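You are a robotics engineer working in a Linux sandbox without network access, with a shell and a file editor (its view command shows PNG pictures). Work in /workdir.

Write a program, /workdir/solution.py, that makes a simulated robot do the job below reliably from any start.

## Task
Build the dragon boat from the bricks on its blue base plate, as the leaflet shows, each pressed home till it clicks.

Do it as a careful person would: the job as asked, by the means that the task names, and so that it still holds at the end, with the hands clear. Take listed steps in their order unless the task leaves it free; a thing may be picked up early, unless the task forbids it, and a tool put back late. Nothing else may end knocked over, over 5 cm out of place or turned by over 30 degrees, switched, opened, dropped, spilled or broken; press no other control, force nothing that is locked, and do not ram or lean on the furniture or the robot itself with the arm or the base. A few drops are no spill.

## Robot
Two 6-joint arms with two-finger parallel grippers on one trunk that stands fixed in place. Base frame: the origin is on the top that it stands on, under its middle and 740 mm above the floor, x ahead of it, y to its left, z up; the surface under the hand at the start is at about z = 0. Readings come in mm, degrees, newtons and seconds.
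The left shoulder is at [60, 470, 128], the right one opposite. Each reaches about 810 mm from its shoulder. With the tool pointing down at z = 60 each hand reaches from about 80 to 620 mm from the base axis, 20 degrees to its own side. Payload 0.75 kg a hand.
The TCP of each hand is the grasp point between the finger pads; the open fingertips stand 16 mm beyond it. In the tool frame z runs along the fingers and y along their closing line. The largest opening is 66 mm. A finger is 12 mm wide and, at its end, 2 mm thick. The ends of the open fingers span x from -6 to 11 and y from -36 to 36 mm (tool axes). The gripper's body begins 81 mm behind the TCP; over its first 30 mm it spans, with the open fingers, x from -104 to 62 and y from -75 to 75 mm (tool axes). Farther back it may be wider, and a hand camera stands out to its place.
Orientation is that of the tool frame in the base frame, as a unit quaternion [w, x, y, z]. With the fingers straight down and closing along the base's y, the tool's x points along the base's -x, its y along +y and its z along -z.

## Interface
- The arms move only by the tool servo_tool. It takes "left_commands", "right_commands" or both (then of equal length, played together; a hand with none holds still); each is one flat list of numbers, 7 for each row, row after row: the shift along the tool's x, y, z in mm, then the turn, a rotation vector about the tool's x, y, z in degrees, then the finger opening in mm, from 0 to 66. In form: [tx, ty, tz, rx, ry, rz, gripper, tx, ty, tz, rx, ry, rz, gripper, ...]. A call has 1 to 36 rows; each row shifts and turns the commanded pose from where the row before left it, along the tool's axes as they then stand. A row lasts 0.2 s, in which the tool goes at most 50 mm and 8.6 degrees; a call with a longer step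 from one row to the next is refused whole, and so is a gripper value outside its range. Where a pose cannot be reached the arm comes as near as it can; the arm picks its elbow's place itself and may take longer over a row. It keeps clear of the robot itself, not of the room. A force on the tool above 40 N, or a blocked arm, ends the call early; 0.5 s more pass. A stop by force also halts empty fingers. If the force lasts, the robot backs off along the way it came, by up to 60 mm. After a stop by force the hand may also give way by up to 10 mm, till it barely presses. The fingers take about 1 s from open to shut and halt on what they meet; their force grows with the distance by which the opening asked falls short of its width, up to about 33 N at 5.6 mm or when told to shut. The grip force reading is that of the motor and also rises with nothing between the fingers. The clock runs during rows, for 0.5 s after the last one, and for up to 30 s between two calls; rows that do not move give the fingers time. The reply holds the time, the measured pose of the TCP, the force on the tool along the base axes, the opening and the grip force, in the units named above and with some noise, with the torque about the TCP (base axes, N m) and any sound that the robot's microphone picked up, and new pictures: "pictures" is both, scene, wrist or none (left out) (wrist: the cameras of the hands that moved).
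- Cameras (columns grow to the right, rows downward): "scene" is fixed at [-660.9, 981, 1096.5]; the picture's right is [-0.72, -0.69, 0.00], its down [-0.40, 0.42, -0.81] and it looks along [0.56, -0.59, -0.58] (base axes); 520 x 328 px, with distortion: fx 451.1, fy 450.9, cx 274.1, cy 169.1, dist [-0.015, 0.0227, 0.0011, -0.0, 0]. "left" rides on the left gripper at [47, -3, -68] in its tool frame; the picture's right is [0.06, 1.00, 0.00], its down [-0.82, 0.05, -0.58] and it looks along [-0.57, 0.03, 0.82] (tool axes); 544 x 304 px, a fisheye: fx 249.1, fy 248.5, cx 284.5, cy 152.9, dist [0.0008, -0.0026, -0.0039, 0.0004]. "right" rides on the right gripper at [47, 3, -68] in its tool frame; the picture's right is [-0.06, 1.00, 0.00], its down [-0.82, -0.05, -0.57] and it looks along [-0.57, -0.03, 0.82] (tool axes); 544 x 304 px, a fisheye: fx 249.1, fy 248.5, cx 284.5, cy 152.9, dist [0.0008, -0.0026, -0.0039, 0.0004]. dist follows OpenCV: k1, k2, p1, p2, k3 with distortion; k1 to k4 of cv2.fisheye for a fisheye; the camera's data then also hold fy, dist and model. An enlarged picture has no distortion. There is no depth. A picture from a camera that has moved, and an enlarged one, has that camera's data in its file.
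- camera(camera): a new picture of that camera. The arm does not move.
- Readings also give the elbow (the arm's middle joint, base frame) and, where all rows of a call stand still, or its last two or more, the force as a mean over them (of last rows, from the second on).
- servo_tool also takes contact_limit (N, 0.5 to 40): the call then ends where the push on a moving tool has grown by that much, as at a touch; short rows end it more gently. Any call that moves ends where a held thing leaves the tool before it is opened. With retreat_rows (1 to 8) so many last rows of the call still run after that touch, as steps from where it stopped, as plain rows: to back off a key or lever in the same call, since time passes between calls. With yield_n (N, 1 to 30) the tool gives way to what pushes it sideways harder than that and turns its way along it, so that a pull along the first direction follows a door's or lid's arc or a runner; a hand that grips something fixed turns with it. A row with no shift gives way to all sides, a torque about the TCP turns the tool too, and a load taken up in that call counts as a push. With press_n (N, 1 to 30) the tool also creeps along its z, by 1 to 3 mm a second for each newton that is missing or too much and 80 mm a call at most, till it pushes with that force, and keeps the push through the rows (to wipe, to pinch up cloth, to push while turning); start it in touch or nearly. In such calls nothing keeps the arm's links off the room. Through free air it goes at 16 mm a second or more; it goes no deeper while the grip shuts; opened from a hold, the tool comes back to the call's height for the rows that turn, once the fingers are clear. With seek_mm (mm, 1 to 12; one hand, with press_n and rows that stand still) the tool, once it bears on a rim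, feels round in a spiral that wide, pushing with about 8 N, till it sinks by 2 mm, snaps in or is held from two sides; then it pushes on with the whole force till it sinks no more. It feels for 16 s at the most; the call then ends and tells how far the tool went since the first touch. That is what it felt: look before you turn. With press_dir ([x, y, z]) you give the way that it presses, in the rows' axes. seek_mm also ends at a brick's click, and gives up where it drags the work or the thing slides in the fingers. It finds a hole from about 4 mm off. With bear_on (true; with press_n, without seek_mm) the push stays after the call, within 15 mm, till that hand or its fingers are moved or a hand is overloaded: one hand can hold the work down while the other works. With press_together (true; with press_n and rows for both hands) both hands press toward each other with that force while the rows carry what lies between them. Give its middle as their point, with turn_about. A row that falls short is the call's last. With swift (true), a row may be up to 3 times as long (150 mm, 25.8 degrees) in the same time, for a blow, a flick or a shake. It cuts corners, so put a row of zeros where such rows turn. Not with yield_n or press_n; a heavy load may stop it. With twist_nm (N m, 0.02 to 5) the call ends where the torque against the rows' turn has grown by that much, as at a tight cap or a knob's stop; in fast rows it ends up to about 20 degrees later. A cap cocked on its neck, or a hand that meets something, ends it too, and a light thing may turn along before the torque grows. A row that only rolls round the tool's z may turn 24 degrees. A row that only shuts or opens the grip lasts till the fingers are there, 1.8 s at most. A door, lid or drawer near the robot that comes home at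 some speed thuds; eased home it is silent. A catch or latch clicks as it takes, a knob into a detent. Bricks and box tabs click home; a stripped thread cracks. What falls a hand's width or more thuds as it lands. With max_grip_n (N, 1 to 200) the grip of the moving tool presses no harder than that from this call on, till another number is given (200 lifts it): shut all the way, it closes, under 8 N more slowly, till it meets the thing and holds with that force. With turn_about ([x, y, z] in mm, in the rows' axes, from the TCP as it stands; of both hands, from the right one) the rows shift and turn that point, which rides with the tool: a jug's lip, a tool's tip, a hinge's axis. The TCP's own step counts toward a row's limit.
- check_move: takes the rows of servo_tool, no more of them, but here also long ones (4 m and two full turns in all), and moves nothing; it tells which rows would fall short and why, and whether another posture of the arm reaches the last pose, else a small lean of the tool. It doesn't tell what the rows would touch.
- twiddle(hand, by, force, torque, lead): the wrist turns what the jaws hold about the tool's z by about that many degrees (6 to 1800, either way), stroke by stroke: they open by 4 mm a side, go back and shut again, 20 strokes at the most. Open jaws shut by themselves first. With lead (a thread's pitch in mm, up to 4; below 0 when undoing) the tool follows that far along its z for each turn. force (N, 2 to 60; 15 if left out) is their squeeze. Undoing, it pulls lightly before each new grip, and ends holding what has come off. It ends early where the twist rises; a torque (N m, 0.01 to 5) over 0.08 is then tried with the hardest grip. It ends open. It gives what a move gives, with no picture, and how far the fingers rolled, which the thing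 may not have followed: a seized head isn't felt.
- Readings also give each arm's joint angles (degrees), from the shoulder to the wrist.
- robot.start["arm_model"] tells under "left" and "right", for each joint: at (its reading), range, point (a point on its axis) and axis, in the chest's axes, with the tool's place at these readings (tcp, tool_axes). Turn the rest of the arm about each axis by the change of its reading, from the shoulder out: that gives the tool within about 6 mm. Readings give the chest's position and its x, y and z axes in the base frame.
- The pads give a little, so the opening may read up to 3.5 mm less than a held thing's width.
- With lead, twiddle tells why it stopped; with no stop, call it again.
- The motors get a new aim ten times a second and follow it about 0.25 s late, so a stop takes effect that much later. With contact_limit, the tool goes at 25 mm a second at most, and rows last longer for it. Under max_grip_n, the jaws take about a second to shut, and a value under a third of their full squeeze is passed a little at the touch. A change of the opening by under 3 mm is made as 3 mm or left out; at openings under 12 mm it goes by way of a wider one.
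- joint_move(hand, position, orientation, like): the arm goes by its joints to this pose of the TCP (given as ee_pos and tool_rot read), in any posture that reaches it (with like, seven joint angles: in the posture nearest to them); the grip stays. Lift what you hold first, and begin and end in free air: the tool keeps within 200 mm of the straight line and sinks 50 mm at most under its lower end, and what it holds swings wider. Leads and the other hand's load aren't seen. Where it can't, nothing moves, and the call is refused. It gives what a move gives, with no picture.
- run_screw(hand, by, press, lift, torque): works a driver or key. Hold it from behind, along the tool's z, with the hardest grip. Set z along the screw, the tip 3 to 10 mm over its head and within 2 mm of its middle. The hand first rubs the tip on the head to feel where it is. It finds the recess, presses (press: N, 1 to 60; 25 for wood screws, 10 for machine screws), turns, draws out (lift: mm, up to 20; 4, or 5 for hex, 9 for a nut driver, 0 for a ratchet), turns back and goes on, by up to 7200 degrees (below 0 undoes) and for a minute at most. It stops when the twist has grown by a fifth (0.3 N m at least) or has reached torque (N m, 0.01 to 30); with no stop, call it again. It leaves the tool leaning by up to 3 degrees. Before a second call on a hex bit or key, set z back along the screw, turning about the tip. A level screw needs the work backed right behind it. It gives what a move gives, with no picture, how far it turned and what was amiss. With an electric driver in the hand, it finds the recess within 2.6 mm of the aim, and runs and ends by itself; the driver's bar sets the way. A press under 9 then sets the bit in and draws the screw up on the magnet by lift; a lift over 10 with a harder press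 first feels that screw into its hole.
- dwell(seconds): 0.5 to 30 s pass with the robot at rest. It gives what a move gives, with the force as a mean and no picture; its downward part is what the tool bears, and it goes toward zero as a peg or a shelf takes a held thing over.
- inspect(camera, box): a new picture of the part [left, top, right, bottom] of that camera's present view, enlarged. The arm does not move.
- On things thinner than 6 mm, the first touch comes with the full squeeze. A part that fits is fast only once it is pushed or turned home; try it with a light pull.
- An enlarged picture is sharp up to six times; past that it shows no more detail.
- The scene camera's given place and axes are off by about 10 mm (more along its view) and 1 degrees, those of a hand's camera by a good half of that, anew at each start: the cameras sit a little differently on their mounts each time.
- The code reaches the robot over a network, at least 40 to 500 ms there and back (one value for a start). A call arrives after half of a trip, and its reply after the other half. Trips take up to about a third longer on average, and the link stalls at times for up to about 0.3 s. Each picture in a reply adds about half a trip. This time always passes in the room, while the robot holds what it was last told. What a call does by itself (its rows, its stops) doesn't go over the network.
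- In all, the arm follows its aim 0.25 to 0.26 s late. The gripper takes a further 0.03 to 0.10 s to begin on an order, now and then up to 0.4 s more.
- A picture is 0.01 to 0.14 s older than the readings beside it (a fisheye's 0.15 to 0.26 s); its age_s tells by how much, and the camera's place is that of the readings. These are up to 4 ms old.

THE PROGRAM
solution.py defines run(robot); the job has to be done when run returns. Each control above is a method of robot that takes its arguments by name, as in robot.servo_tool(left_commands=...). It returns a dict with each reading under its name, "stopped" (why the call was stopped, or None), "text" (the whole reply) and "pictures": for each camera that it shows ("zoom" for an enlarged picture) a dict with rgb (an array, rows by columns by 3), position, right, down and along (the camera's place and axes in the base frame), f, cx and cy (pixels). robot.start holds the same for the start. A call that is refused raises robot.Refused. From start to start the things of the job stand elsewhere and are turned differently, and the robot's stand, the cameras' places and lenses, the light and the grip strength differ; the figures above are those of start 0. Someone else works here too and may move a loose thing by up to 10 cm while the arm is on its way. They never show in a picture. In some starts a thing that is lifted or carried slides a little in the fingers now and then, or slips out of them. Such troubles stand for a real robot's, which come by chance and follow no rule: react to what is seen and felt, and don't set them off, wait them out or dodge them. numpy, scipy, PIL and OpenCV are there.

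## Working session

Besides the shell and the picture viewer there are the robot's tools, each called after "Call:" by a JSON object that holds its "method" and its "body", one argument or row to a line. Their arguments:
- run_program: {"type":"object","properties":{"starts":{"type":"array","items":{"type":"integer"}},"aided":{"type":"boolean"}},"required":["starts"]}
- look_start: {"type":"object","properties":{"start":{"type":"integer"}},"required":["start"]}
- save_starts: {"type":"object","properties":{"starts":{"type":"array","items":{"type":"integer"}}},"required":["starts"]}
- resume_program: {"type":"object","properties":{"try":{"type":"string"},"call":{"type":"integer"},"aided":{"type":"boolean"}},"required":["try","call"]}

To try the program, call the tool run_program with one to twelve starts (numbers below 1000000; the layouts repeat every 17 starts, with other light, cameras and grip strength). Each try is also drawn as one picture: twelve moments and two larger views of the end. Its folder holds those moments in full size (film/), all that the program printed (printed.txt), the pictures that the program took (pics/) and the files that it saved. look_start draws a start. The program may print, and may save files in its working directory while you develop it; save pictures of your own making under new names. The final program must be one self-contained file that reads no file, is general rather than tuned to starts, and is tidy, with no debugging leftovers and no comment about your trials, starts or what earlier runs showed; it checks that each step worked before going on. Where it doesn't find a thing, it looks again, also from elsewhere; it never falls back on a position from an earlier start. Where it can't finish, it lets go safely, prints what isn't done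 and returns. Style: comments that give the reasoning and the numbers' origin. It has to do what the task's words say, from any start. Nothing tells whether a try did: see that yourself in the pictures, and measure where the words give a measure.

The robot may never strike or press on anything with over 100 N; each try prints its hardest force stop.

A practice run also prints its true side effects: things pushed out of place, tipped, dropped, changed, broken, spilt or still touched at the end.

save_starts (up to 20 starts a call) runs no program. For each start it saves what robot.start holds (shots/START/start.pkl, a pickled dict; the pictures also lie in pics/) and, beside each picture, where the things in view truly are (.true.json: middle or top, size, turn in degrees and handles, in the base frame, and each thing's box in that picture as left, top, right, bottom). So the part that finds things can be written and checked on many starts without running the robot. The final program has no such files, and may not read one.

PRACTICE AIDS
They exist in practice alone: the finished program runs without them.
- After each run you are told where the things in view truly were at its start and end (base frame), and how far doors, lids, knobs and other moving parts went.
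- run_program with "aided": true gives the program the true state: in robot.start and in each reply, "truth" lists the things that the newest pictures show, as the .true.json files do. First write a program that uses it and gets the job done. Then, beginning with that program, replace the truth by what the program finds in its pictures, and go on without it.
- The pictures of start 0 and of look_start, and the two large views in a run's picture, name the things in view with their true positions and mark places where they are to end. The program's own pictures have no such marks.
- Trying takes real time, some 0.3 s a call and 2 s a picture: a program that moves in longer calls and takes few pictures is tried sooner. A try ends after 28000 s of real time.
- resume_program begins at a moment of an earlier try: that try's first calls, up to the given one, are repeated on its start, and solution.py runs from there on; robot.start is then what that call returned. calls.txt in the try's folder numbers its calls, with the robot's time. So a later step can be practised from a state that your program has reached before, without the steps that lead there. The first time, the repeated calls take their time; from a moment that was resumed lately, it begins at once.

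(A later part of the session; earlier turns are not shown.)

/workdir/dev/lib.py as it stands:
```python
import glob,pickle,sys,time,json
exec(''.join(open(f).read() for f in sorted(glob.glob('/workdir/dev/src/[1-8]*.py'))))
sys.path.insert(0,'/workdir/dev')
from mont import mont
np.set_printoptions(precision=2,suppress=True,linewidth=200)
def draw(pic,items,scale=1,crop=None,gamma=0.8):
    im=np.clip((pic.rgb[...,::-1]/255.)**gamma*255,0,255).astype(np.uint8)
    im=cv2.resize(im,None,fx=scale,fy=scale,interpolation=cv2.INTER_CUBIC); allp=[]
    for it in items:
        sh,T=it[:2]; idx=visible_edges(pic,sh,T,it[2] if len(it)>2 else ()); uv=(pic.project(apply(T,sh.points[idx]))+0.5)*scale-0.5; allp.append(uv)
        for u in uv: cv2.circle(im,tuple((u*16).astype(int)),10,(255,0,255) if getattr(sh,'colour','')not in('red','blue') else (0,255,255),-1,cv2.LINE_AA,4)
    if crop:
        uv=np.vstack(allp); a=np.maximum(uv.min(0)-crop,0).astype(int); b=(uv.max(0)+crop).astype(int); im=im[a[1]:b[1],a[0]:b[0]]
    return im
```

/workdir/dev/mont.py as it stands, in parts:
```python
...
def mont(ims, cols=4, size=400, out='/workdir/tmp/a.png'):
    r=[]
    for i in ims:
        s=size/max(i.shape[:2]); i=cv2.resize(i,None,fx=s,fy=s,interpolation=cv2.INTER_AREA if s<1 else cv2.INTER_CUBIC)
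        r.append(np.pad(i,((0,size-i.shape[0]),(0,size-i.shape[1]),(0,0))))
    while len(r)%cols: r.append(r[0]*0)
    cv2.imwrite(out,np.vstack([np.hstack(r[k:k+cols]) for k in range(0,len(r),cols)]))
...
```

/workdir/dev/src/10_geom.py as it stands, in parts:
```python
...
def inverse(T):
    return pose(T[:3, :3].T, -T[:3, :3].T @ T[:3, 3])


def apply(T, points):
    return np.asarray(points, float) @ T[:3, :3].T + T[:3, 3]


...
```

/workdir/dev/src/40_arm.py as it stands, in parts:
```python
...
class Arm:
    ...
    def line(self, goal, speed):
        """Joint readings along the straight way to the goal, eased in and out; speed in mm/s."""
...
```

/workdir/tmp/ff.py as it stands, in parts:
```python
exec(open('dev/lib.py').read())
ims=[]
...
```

Call:
{"method": "run_program", "body": {
  "starts": [0]
}}

```text
start 0: the program ran to its end; ended at 179 s after 58 calls; force stops 0; side effects: none; picture: runs/015_start0/film.png
truly, at the start (base frame, mm): blue base plate middle [221.0, -2.0, 14.0], turned 90.0 degrees; red two-by-four brick middle [314.0, 196.0, 21.0], turned 88.0 degrees; red two-by-two brick middle [409.0, -178.0, 21.0], turned 28.0 degrees; red two-by-four brick middle [229.0, 164.0, 21.0], turned 67.0 degrees; yellow two-by-four brick middle [315.0, -221.0, 21.0], turned 87.0 degrees; yellow two-by-four brick middle [379.0, 150.0, 21.0], turned -154.0 degrees; yellow two-by-four brick middle [398.0, -239.0, 21.0], turned 162.0 degrees; brown two-by-six building plate middle [298.0, -334.0, 14.0], turned 147.0 degrees; brown two-by-six building plate middle [374.0, -89.0, 14.0], turned 90.0 degrees; white two-by-two brick middle [270.0, 267.0, 21.0], turned -86.0 degrees; white two-by-two brick middle [403.0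, 212.0, 21.0], turned 68.0 degrees; green two-by-two brick middle [354.0, 48.0, 21.0], turned 168.0 degrees; green two-by-two brick middle [427.0, 264.0, 21.0], turned 2.0 degrees; beige round brick middle [425.0, -13.0, 21.0], turned -70.0 degrees; beige round brick middle [449.0, -91.0, 21.0], turned 129.0 degrees; green two-by-two sloped brick middle [297.0, 360.0, 21.0], turned 138.0 degrees
truly, at the end (base frame, mm): blue base plate middle [221.0, -2.0, 14.0], turned 90.0 degrees; red two-by-four brick middle [314.0, 196.0, 21.0], turned 88.0 degrees; red two-by-two brick middle [409.0, -178.0, 21.0], turned 28.0 degrees; red two-by-four brick middle [229.0, 164.0, 21.0], turned 67.0 degrees; yellow two-by-four brick middle [315.0, -221.0, 21.0], turned 87.0 degrees; yellow two-by-four brick middle [379.0, 150.0, 21.0], turned -154.0 degrees; yellow two-by-four brick middle [398.0, -239.0, 21.0], turned 162.0 degrees; brown two-by-six building plate middle [298.0, -334.0, 14.0], turned 147.0 degrees; brown two-by-six building plate middle [374.0, -89.0, 14.0], turned 90.0 degrees; white two-by-two brick middle [270.0, 267.0, 21.0], turned -86.0 degrees; white two-by-two brick middle [403.0, 212.0, 21.0], turned 68.0 degrees; green two-by-two brick middle [354.0, 48.0, 21.0], turned 168.0 degrees; green two-by-two brick middle [427.0, 264.0, 21.0], turned 2.0 degrees; beige round brick middle [425.0, -13.0, 21.0], turned -70.0 degrees; beige round brick middle [449.0, -91.0, 21.0], turned 129.0 degrees; green two-by-two sloped brick middle [297.0, 360.0, 21.0], turned 138.0 degrees
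fingers 0.9164977599209252 [-4.91  5.37  2.88 -0.17 -0.03  0.17]
skip -20 (0, 15) [206.96 -71.11 161.6 ]
fingers 0.8934507882584241 [-2.37 -3.11 -4.79  0.11 -0.12 -0.14]
skip -20 (0, 15) [265.12  44.01 154.39]
[ 1.72 -0.25 -0.52 -4.26 -0.14  0.57] [-0.29  0.06  0.18 -0.09  0.29  0.02]
[-0.19  0.24 -0.51 -0.33 -0.22  0.57] [-0.89 -0.02  0.16 -0.14 -0.48  0.03]
```

```bash
cd /workdir; cat > tmp/geo.py <<'E'
exec(open('dev/lib.py').read())
log=pickle.load(open('runs/015_start0/log.pkl','rb')); ims=[]
for k,(rgb,f,c,eye,T) in enumerate(log[:4]):
    # orthogonal view of the plane through the tool axis
    S=3.; ax=0 if k in (0,3) else 1
    u,v=np.meshgrid(np.arange(-130,130,1/S),np.arange(-230,30,1/S)); P=np.zeros(u.shape+(3,)); P[...,ax]=u; P[...,2]=v
    Q=apply(inverse(eye)@T,P); uv=(Q[...,:2]/Q[...,2:]*f+c).astype(np.float32)
    im=cv2.remap(np.clip((rgb[...,::-1]/255.)**.55*255,0,255).astype(np.uint8),uv,None,cv2.INTER_CUBIC)
    for t in range(-120,130,20): x=int((t+130)*S); cv2.line(im,(x,0),(x,780),(0,255,255) if t else (0,0,255),1); cv2.putText(im,str(t),(x-12,775),0,.45,(255,0,0))
    for t in range(-220,30,20): y=int((t+230)*S); cv2.line(im,(0,y),(780,y),(0,255,255) if t else (0,0,255),1); cv2.putText(im,str(t),(2,y),0,.45,(255,0,0))
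    ims.append(im)
mont(ims[:2],2,780)
mont([r[0][...,::-1] for r in log[4:]],3,544,'/workdir/tmp/b.png')
E
python tmp/geo.py
```

```text
(no output)
```

View /workdir/tmp/a.png

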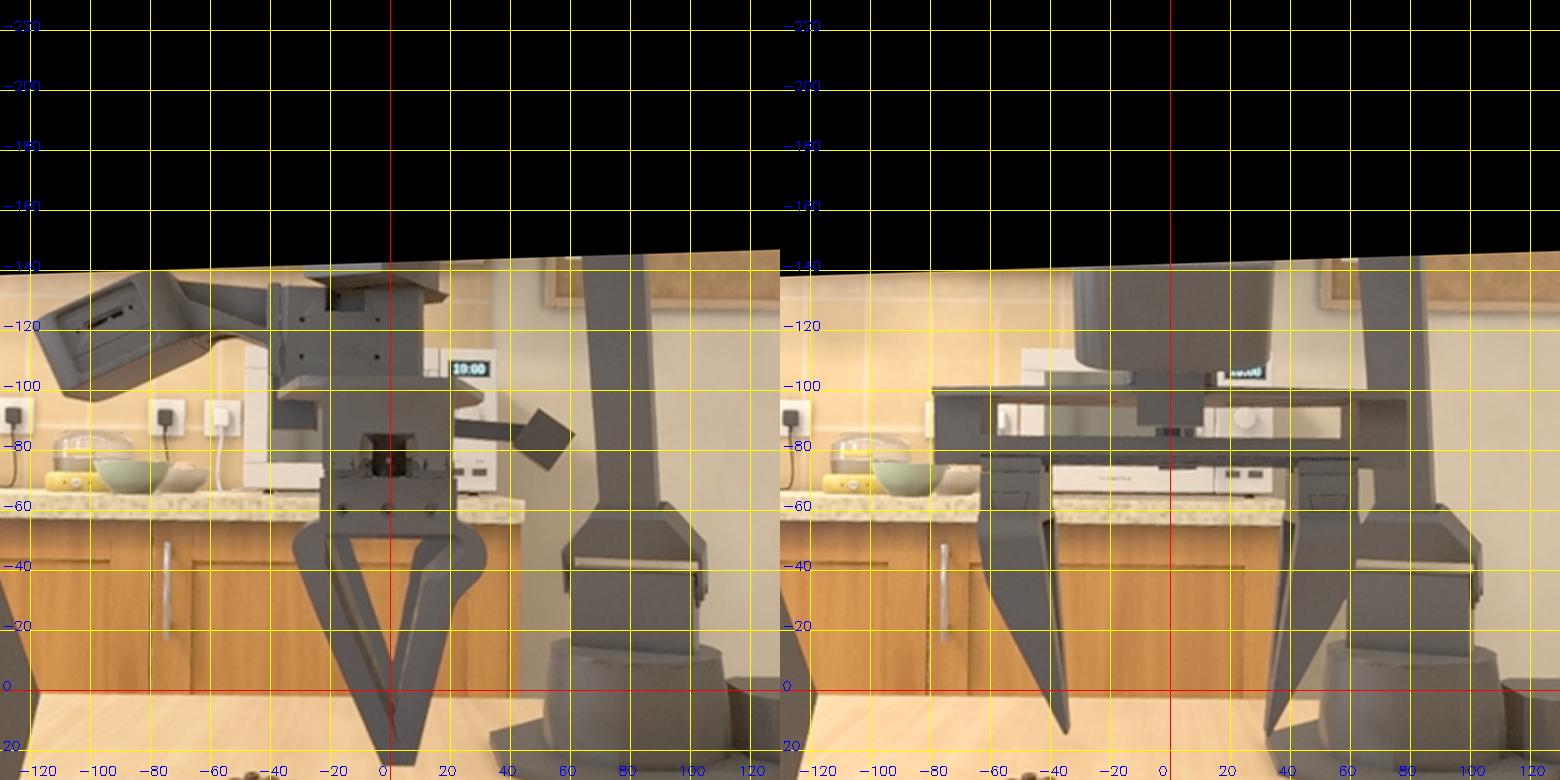

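View /workdir/tmp/b.png

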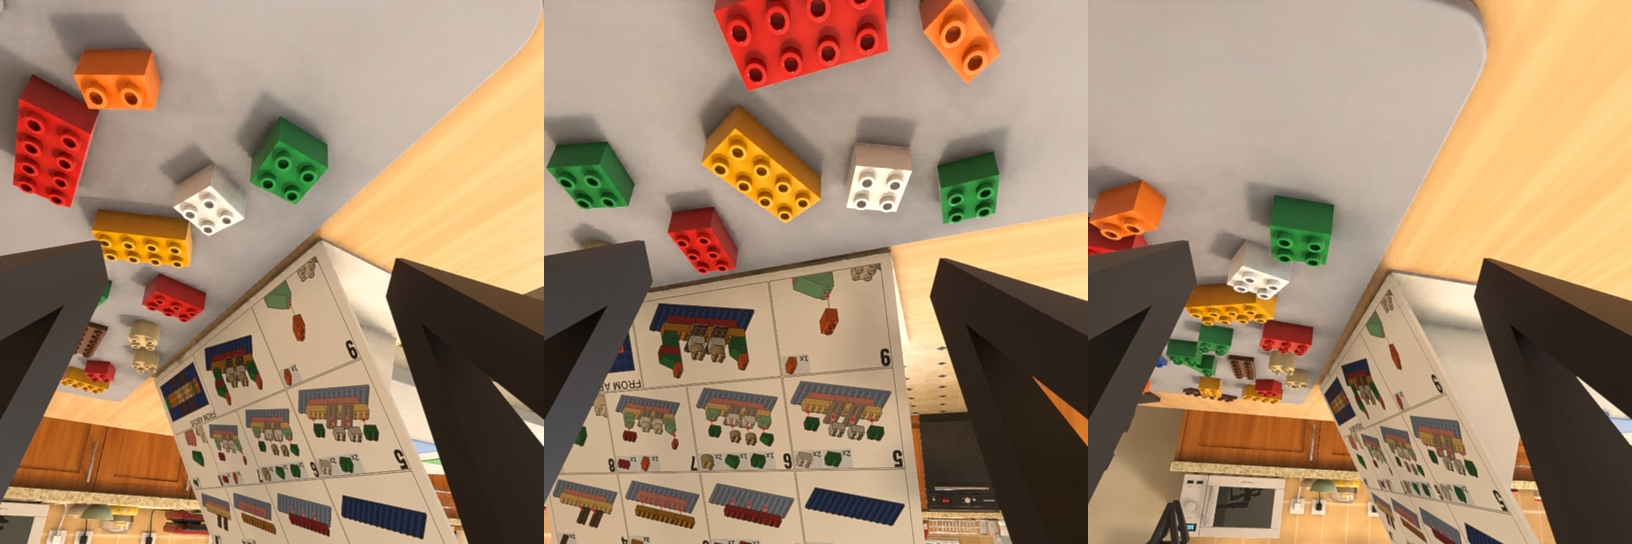

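```bash
cd /workdir && ls -la dev dev/src dev/exp && wc -l dev/src/*.py && cat dev/mk.sh dev/debug.py dev/lib.py
```

```text
dev:
total 48
drwxr-xr-x 4 agent agent 4096 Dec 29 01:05 .
drwxr-xr-x 8 agent agent 4096 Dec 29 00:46 ..
-rw-r--r-- 1 agent agent 1705 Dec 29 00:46 base.py
-rw-r--r-- 1 agent agent  109 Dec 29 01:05 debug.py
-rw-r--r-- 1 agent agent 1399 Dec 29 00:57 dims.py
drwxr-xr-x 2 agent agent 4096 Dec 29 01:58 exp
-rw-r--r-- 1 agent agent 1314 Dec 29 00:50 kin.py
-rw-r--r-- 1 agent agent  932 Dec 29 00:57 lib.py
-rwxr-xr-x 1 agent agent  287 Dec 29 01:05 mk.sh
-rw-r--r-- 1 agent agent 1211 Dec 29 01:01 mont.py
drwxr-xr-x 2 agent agent 4096 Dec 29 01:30 src
-rw-r--r-- 1 agent agent 3904 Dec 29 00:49 v0.py

dev/exp:
total 40
drwxr-xr-x 2 agent agent 4096 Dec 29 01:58 .
drwxr-xr-x 4 agent agent 4096 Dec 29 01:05 ..
-rw-r--r-- 1 agent agent  465 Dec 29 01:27 cal.py
-rw-r--r-- 1 agent agent 3382 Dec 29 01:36 common.py
-rw-r--r-- 1 agent agent  582 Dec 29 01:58 geo.py
-rw-r--r-- 1 agent agent 1092 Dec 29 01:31 press1.py
-rw-r--r-- 1 agent agent 1309 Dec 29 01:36 press2.py
-rw-r--r-- 1 agent agent  904 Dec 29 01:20 rest.py
-rw-r--r-- 1 agent agent  673 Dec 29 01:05 settle.py
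-rw-r--r-- 1 agent agent  734 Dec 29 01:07 stairs.py

dev/src:
total 48
drwxr-xr-x 2 agent agent 4096 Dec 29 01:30 .
drwxr-xr-x 4 agent agent 4096 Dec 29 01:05 ..
-rw-r--r-- 1 agent agent 1472 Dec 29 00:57 10_geom.py
-rw-r--r-- 1 agent agent 5941 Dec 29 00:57 20_shapes.py
-rw-r--r-- 1 agent agent 6986 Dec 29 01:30 30_vision.py
-rw-r--r-- 1 agent agent 6757 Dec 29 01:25 35_recognise.py
-rw-r--r-- 1 agent agent 8055 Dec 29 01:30 40_arm.py
-rw-r--r-- 1 agent agent 2765 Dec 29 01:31 50_calibrate.py
   68 dev/src/10_geom.py
  117 dev/src/20_shapes.py
  131 dev/src/30_vision.py
  123 dev/src/35_recognise.py
  147 dev/src/40_arm.py
   49 dev/src/50_calibrate.py
  635 total
#!/bin/bash
# mk.sh [experiment.py]: builds solution.py from the sources (+ debugging + experiment)
cd /workdir
if [ "$1" = final ]; then cat dev/src/*.py > solution.py; else cat dev/src/*.py dev/debug.py $1 > solution.py; fi
python -c "import ast;ast.parse(open('solution.py').read())"


# ---- development only
import pickle, time
np.set_printoptions(precision=2, suppress=True, linewidth=220)
import glob,pickle,sys,time,json
exec(''.join(open(f).read() for f in sorted(glob.glob('/workdir/dev/src/[1-8]*.py'))))
sys.path.insert(0,'/workdir/dev')
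from mont import mont
np.set_printoptions(precision=2,suppress=True,linewidth=200)
def draw(pic,items,scale=1,crop=None,gamma=0.8):
    im=np.clip((pic.rgb[...,::-1]/255.)**gamma*255,0,255).astype(np.uint8)
    im=cv2.resize(im,None,fx=scale,fy=scale,interpolation=cv2.INTER_CUBIC); allp=[]
    for it in items:
        sh,T=it[:2]; idx=visible_edges(pic,sh,T,it[2] if len(it)>2 else ()); uv=(pic.project(apply(T,sh.points[idx]))+0.5)*scale-0.5; allp.append(uv)
        for u in uv: cv2.circle(im,tuple((u*16).astype(int)),10,(255,0,255) if getattr(sh,'colour','')not in('red','blue') else (0,255,255),-1,cv2.LINE_AA,4)
    if crop:
        uv=np.vstack(allp); a=np.maximum(uv.min(0)-crop,0).astype(int); b=(uv.max(0)+crop).astype(int); im=im[a[1]:b[1],a[0]:b[0]]
    return im
```

```bash
cd /workdir && cat dev/src/0*.py dev/src/10_geom.py dev/src/20_shapes.py dev/src/30_vision.py
```

```text
import itertools

import cv2
import numpy as np
from scipy.optimize import least_squares
from scipy.spatial.transform import Rotation


# ---------------------------------------------------------------- rigid poses
# A pose is a 4x4 matrix; lengths are mm, and angles degrees unless said otherwise.

def pose(rotation=np.eye(3), position=(0, 0, 0)):
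    T = np.eye(4)
    T[:3, :3], T[:3, 3] = rotation, position
    return T


def shift(x=0.0, y=0.0, z=0.0):
    return pose(position=(x, y, z))


def turn(x=0.0, y=0.0, z=0.0):
    return pose(Rotation.from_rotvec([x, y, z], degrees=True).as_matrix())


def nudge(v):
    """The pose of a six-vector: shift, then rotation vector."""
    return shift(*v[:3]) @ turn(*v[3:])


def six(T):
    """The six-vector of a pose."""
    return np.r_[T[:3, 3], Rotation.from_matrix(T[:3, :3]).as_rotvec(degrees=True)]


def inverse(T):
    return pose(T[:3, :3].T, -T[:3, :3].T @ T[:3, 3])


def apply(T, points):
    return np.asarray(points, float) @ T[:3, :3].T + T[:3, 3]


def unit(v):
    return v / (np.linalg.norm(v, axis=-1, keepdims=True) + 1e-12)


def norm(v):
    return np.linalg.norm(v, axis=-1)


def wrap(angle):
    return (angle + 180) % 360 - 180


def heading(T):
    return np.degrees(np.arctan2(T[1, 0], T[0, 0]))


def lean(T):
    """Angle between a pose's z and the vertical."""
    return np.degrees(np.arccos(np.clip(T[2, 2], -1, 1)))


def flat(x, y, z, yaw):
    return shift(x, y, z) @ turn(z=yaw)


# ---------------------------------------------------------------- bricks
# Sizes as measured in enlarged hand-camera pictures.
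PITCH, BRICK_H, PLATE_H = 16.0, 19.2, 6.4
STUD_H, STUD_R, HOLE_R = 4.2, 4.7, 2.9
SEAM = 0.1          # each wall stands this much inside the stud grid
SLOPE_LIP = 6.0     # height of a sloped brick's low end


class Shape:
    """Convex solids and studs, with points along all the edges that a picture may show.

    Each edge point has a direction and the normals of its two faces. Points on a stud's
    rim also have `bright`, the way to the rim's lit top, which is lighter than the hole
    and than the stud's wall; on other edges it is zero.
    """
    FIELDS = ('points', 'along', 'face_a', 'face_b', 'bright')

    def __init__(self):
        self.solids, self.studs, self.corners = [], np.zeros((0, 3)), np.zeros((0, 3))
        for field in self.FIELDS:
            setattr(self, field, np.zeros((0, 3)))

    def add_points(self, *columns):
        for field, column in zip(self.FIELDS, columns):
            setattr(self, field, np.vstack([getattr(self, field), np.broadcast_to(column, columns[0].shape)]))

    def add_edge(self, a, b, face_a, face_b):
        count = max(1, int(norm(b - a) / 2.5))
        share = (np.arange(count)[:, None] + 0.5) / count
        self.add_points(a + share * (b - a), unit(b - a), face_a, face_b, np.zeros(3))

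    def add_prism(self, outline, sweep):
        """The solid that a convex outline sweeps out."""
        outline, sweep = np.array(outline, float), np.array(sweep, float)
        axis, ahead = unit(sweep), np.roll(outline, -1, axis=0)
        walls = unit(np.cross(ahead - outline, axis))
        walls *= np.sign((outline[0] - outline.mean(0)) @ walls[0])
        for a, b, wall, before in zip(outline, ahead, walls, np.roll(walls, 1, axis=0)):
            self.add_edge(a, b, wall, -axis)
            self.add_edge(a + sweep, b + sweep, wall, axis)
            self.add_edge(a, a + sweep, wall, before)
        normals = np.vstack([walls, -axis, axis])
        anchors = np.vstack([outline, outline[0], outline[0] + sweep])
        self.solids.append((normals, (normals * anchors).sum(1)))
        self.corners = np.vstack([self.corners, outline, outline + sweep])

    def add_stud(self, top):
        angle = np.linspace(0, 2 * np.pi, 14, endpoint=False)
        out = np.c_[np.cos(angle), np.sin(angle), 0 * angle]
        up = np.array([0.0, 0, 1])
        self.add_points(top + HOLE_R * out, np.cross(up, out), up, up, out)
        self.add_points(top + STUD_R * out, np.cross(up, out), up, up, -out)
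        self.studs = np.vstack([self.studs, top])

    def add(self, other, T):
        R = T[:3, :3]
        self.add_points(apply(T, other.points), *(getattr(other, f) @ R.T for f in self.FIELDS[1:]))
        self.solids += [(n @ R.T, d + n @ R.T @ T[:3, 3]) for n, d in other.solids]
        self.studs = np.vstack([self.studs, apply(T, other.studs)])
        self.corners = np.vstack([self.corners, apply(T, other.corners)])
        return self

    def hides(self, points, eye):
        """Which of the points (in this shape's frame) it hides from the eye."""
        hidden = np.zeros(len(points), bool)
        rays = eye - points
        for normals, offsets in self.solids:
            # Shrunk by 0.15 mm, so that a solid does not hide its own edges.
            room, rate = offsets - 0.15 - points @ normals.T, rays @ normals.T
            cross = room / np.where(np.abs(rate) < 1e-9, 1e-9, rate)
            enter = np.where(rate < 0, cross, 0).max(1)
            leave = np.where(rate >= 0, cross, 1).min(1)
            hidden |= np.maximum(enter, 0) < np.minimum(leave, 1)
        if len(self.studs):
            rays = unit(rays)
            to_stud = self.studs - [0, 0, STUD_H / 2] - points[:, None]
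            depth = np.einsum('psk,pk->ps', to_stud, rays)
            near = (to_stud ** 2).sum(2) - depth ** 2 < (STUD_R + 0.6) ** 2
            hidden |= (near & (depth > 0) & (to_stud[..., 2] > -STUD_H / 2 + 0.5)).any(1)
        return hidden


class Kind(Shape):
    """One sort of part. Its origin is the middle of its underside; x runs along its columns.

    A sloped brick has its studs in the first column and falls off toward +x.
    """

    def __init__(self, name, colour, columns, rows=2, height=BRICK_H, form='box'):
        super().__init__()
        self.name, self.colour, self.form, self.height = name, colour, form, height
        self.half = np.array([columns, rows]) * PITCH / 2 - SEAM
        x, y = self.half
        if form == 'round':
            angle = np.linspace(0, 2 * np.pi, 24, endpoint=False)
            self.add_prism(np.c_[x * np.cos(angle), x * np.sin(angle), 0 * angle], (0, 0, height))
        else:
            top = [(x, SLOPE_LIP), (PITCH - x, height)] if form == 'slope' else [(x, height)]
            self.add_prism([(a, -y, z) for a, z in [(-x, 0), (x, 0), *top, (-x, height)]], (0, 2 * y, 0))
        for i, j in itertools.product(range(1 if form == 'slope' else columns), range(rows)):
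            self.add_stud(np.array([(i - (columns - 1) / 2) * PITCH, (j - (rows - 1) / 2) * PITCH, height + STUD_H]))
        # The turns about z that leave it looking the same.
        self.turns = (0,) if form == 'slope' else (0, 90, 180, 270) if columns == rows else (0, 180)


BASE = Kind('blue base plate', 'blue', 14, 6, PLATE_H)
RED4, RED3, RED2 = (Kind(f'red 2x{n} brick', 'red', n) for n in (4, 3, 2))
YELLOW = Kind('yellow 2x4 brick', 'yellow', 4)
BROWN = Kind('brown 2x6 plate', 'brown', 6, height=PLATE_H)
GREEN = Kind('green 2x2 brick', 'green', 2)
WHITE = Kind('white 2x2 brick', 'white', 2)
ROUND = Kind('beige round brick', 'beige', 2, form='round')
SLOPE2, SLOPE3 = (Kind(f'green 2x{n} slope', 'green', n, form='slope') for n in (2, 3))
ORANGE = Kind('orange 1x2 brick', 'orange', 1)
KINDS = (RED4, RED3, RED2, YELLOW, BROWN, GREEN, WHITE, ROUND, SLOPE2, SLOPE3, ORANGE)


# ---------------------------------------------------------------- pictures

def camera_pose(shot):
    u, _, vt = np.linalg.svd(np.stack([shot['right'], shot['down'], shot['along']], 1))
    return pose(u @ vt, shot['position'])


class Picture:
    """An enlarged (pinhole) picture. `eye` is the camera's pose in the base frame."""

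    def __init__(self, shot):
        self.rgb, self.f = shot['rgb'], shot['f']
        self.centre = np.array([shot['cx'], shot['cy']])
        self.eye = camera_pose(shot)
        # Channel 3 is the brightness. Edges are weighed against these levels, so that they are as
        # strong in the hand's shadow as in full light; the added floor keeps dark grain down.
        rgb = cv2.GaussianBlur(self.rgb.astype(np.float32), (0, 0), 0.6)
        self.levels = np.dstack([rgb + 40, rgb.sum(2) + 60])
        self.free = np.zeros(self.rgb.shape[:2], np.uint8)
        self.free[3:-3, 3:-3] = 1

    def project(self, points):
        """Pixels of points given in the camera's frame."""
        return points[..., :2] / np.maximum(points[..., 2:], 1e-3) * self.f + self.centre

    def pixels(self, points):
        """Pixels of points given in the base frame."""
        return self.project(apply(inverse(self.eye), points))

    def on_level(self, pixels, height):
        """Where the pixels' rays meet a level plane; very flat rays are cut short."""
        rays = unit(np.c_[(np.asarray(pixels) - self.centre) / self.f, np.ones(len(pixels))] @ self.eye[:3, :3].T)
        return self.eye[:3, 3] + rays * (height - self.eye[2, 3]) / np.minimum(rays[:, 2:], -0.5)

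    def cover(self, points):
        """Marks what a convex thing (points in the camera's frame) covers as not free."""
        hull = cv2.convexHull(np.clip(self.project(points), -9000, 9000).astype(np.int32))
        cv2.fillConvexPoly(self.free, hull, 0)
        cv2.polylines(self.free, [hull], True, 0, 7)

    def shows(self, points):
        return (self.sample(self.free, self.project(points), cv2.INTER_NEAREST) > 0) & (points[..., 2] > 10)

    @staticmethod
    def sample(image, pixels, how=cv2.INTER_LINEAR):
        shape, pixels = pixels.shape[:-1], pixels.reshape(-1, 2).astype(np.float32)
        count, width = len(pixels), 1024     # cv2.remap limits each side of its maps
        pixels = np.vstack([pixels, np.zeros((width - count % width, 2), np.float32)]).reshape(-1, width, 2)
        values = cv2.remap(image, pixels, None, how, borderMode=cv2.BORDER_REPLICATE).reshape(-1, *image.shape[2:])
        return values[:count].reshape(*shape, *image.shape[2:])


def visible_edges(picture, shape, T, others=()):
    """Indices of the edge points that show when the shape is at T in the camera's frame."""
    eye = inverse(T)[:3, 3]
    index = np.flatnonzero(picture.shows(apply(T, shape.points)))
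    rays = unit(eye - shape.points[index])
    a, b = shape.face_a[index], shape.face_b[index]
    facing_a, facing_b = (a * rays).sum(1), (b * rays).sum(1)
    rim = shape.bright[index].any(1)
    blunt = ((a * b).sum(1) > 0.95) & (np.minimum(facing_a, facing_b) > 0)
    index = index[np.where(rim, facing_a > 0.3, (np.maximum(facing_a, facing_b) > 0.1) & ~blunt)]
    index = index[~shape.hides(shape.points[index], eye)]
    for other, other_T in others:
        to_other = inverse(other_T)
        index = index[~other.hides(apply(to_other @ T, shape.points[index]), to_other[:3, 3])]
    return index


def find_edges(picture, shape, T, index, reach):
    """Looks across each edge point, `reach` mm either way, for the edge in the picture.

    Returns the points in the camera's frame, the edges' normals in the picture, how far
    along them the edge was found (pixels) and how strong it is (0 to 1).
    """
    points = apply(T, shape.points[index])
    pixels = picture.project(points)

    def pixel_step(directions):
        return picture.project(points + 0.1 * directions[index] @ T[:3, :3].T) - pixels

    along = unit(pixel_step(shape.along))
    across = along[:, ::-1] * [1, -1]
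    side = np.sign((pixel_step(shape.bright) * across).sum(1)) * shape.bright[index].any(1)
    span = max(1.5, reach * picture.f / np.median(points[:, 2]))
    steps = np.arange(-int(2 * span) - 3, int(2 * span) + 4) / 2
    line = pixels[:, None] + steps[:, None] * across[:, None]
    profile = sum(picture.sample(picture.levels, line + k * along[:, None]) for k in (-1, 0, 1)) / 3
    slope = (profile[:, 4:] - profile[:, :-4]) / 2 / profile.mean(1, keepdims=True)
    steps = steps[2:-2]
    strength = np.where(side[:, None] != 0, slope[..., 3] * side[:, None], norm(slope[..., :3]) / 1.7)
    left, middle, right = strength[:, :-2], strength[:, 1:-1], strength[:, 2:]
    # Of several edges in reach, a strong and near one wins.
    merit = np.where((middle >= left) & (middle > right) & (middle > 0), middle, 0)
    merit = merit / (merit + 0.03) * np.exp(-0.7 * (steps[1:-1] / span) ** 2)
    rows, best = np.arange(len(index)), merit.argmax(1)
    l, m, r = left[rows, best], middle[rows, best], right[rows, best]
    offset = steps[1:-1][best] + np.clip(0.25 * (r - l) / (2 * m - l - r + 1e-9), -0.25, 0.25)
    return points, across, offset, np.where(merit[rows, best] > 0, m ** 2 / (m ** 2 + 0.012 ** 2), 0)


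def fit(picture, shape, T, spread, reaches=(2.5, 1.5, 1.0, 0.7, 0.5), others=(), prior=None):
    """Moves the shape from T (camera's frame) until its edges lie on those of the picture.

    `spread` says how far it may be from `prior` (T if none), in mm and degrees along its
    own axes. Returns the pose and the share of its visible edge points that found an edge.
    """
    prior = T if prior is None else prior
    stiffness = np.diag(1 / np.asarray(spread, float) ** 2)
    index = visible_edges(picture, shape, T, others)
    for number, reach in enumerate(reaches):
        if number == 2:
            index = visible_edges(picture, shape, T, others)
        if len(index) < 12:
            return T, 0.0
        points, across, offset, strength = find_edges(picture, shape, T, index, reach)
        # Rows: how far (mm, across the line of sight) each edge moves with the six-vector.
        pull = np.c_[across, -(across * points[:, :2]).sum(1) / points[:, 2]] @ T[:3, :3]
        rows = np.c_[pull, np.radians(np.cross(shape.points[index], pull))]
        gap = offset * points[:, 2] / picture.f
        step, off_prior = np.zeros(6), six(inverse(prior) @ T)
        for width in (reach, reach / 2, reach / 3, reach / 3):
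            # Neighbouring points err together, so each counts as good to 0.3 mm only.
            weight = strength / (1 + ((gap - rows @ step) / width) ** 2) ** 2 / 0.3 ** 2
            step = np.linalg.solve(rows.T @ (rows * weight[:, None]) + stiffness,
                                   rows.T @ (weight * gap) - stiffness @ off_prior)
        T = T @ nudge(step)
    near = np.abs(gap - rows @ step) < np.maximum(0.3, 0.7 * points[:, 2] / picture.f)
    return T, float(np.mean(strength * near))

cat: 'dev/src/0*.py': No such file or directory
```

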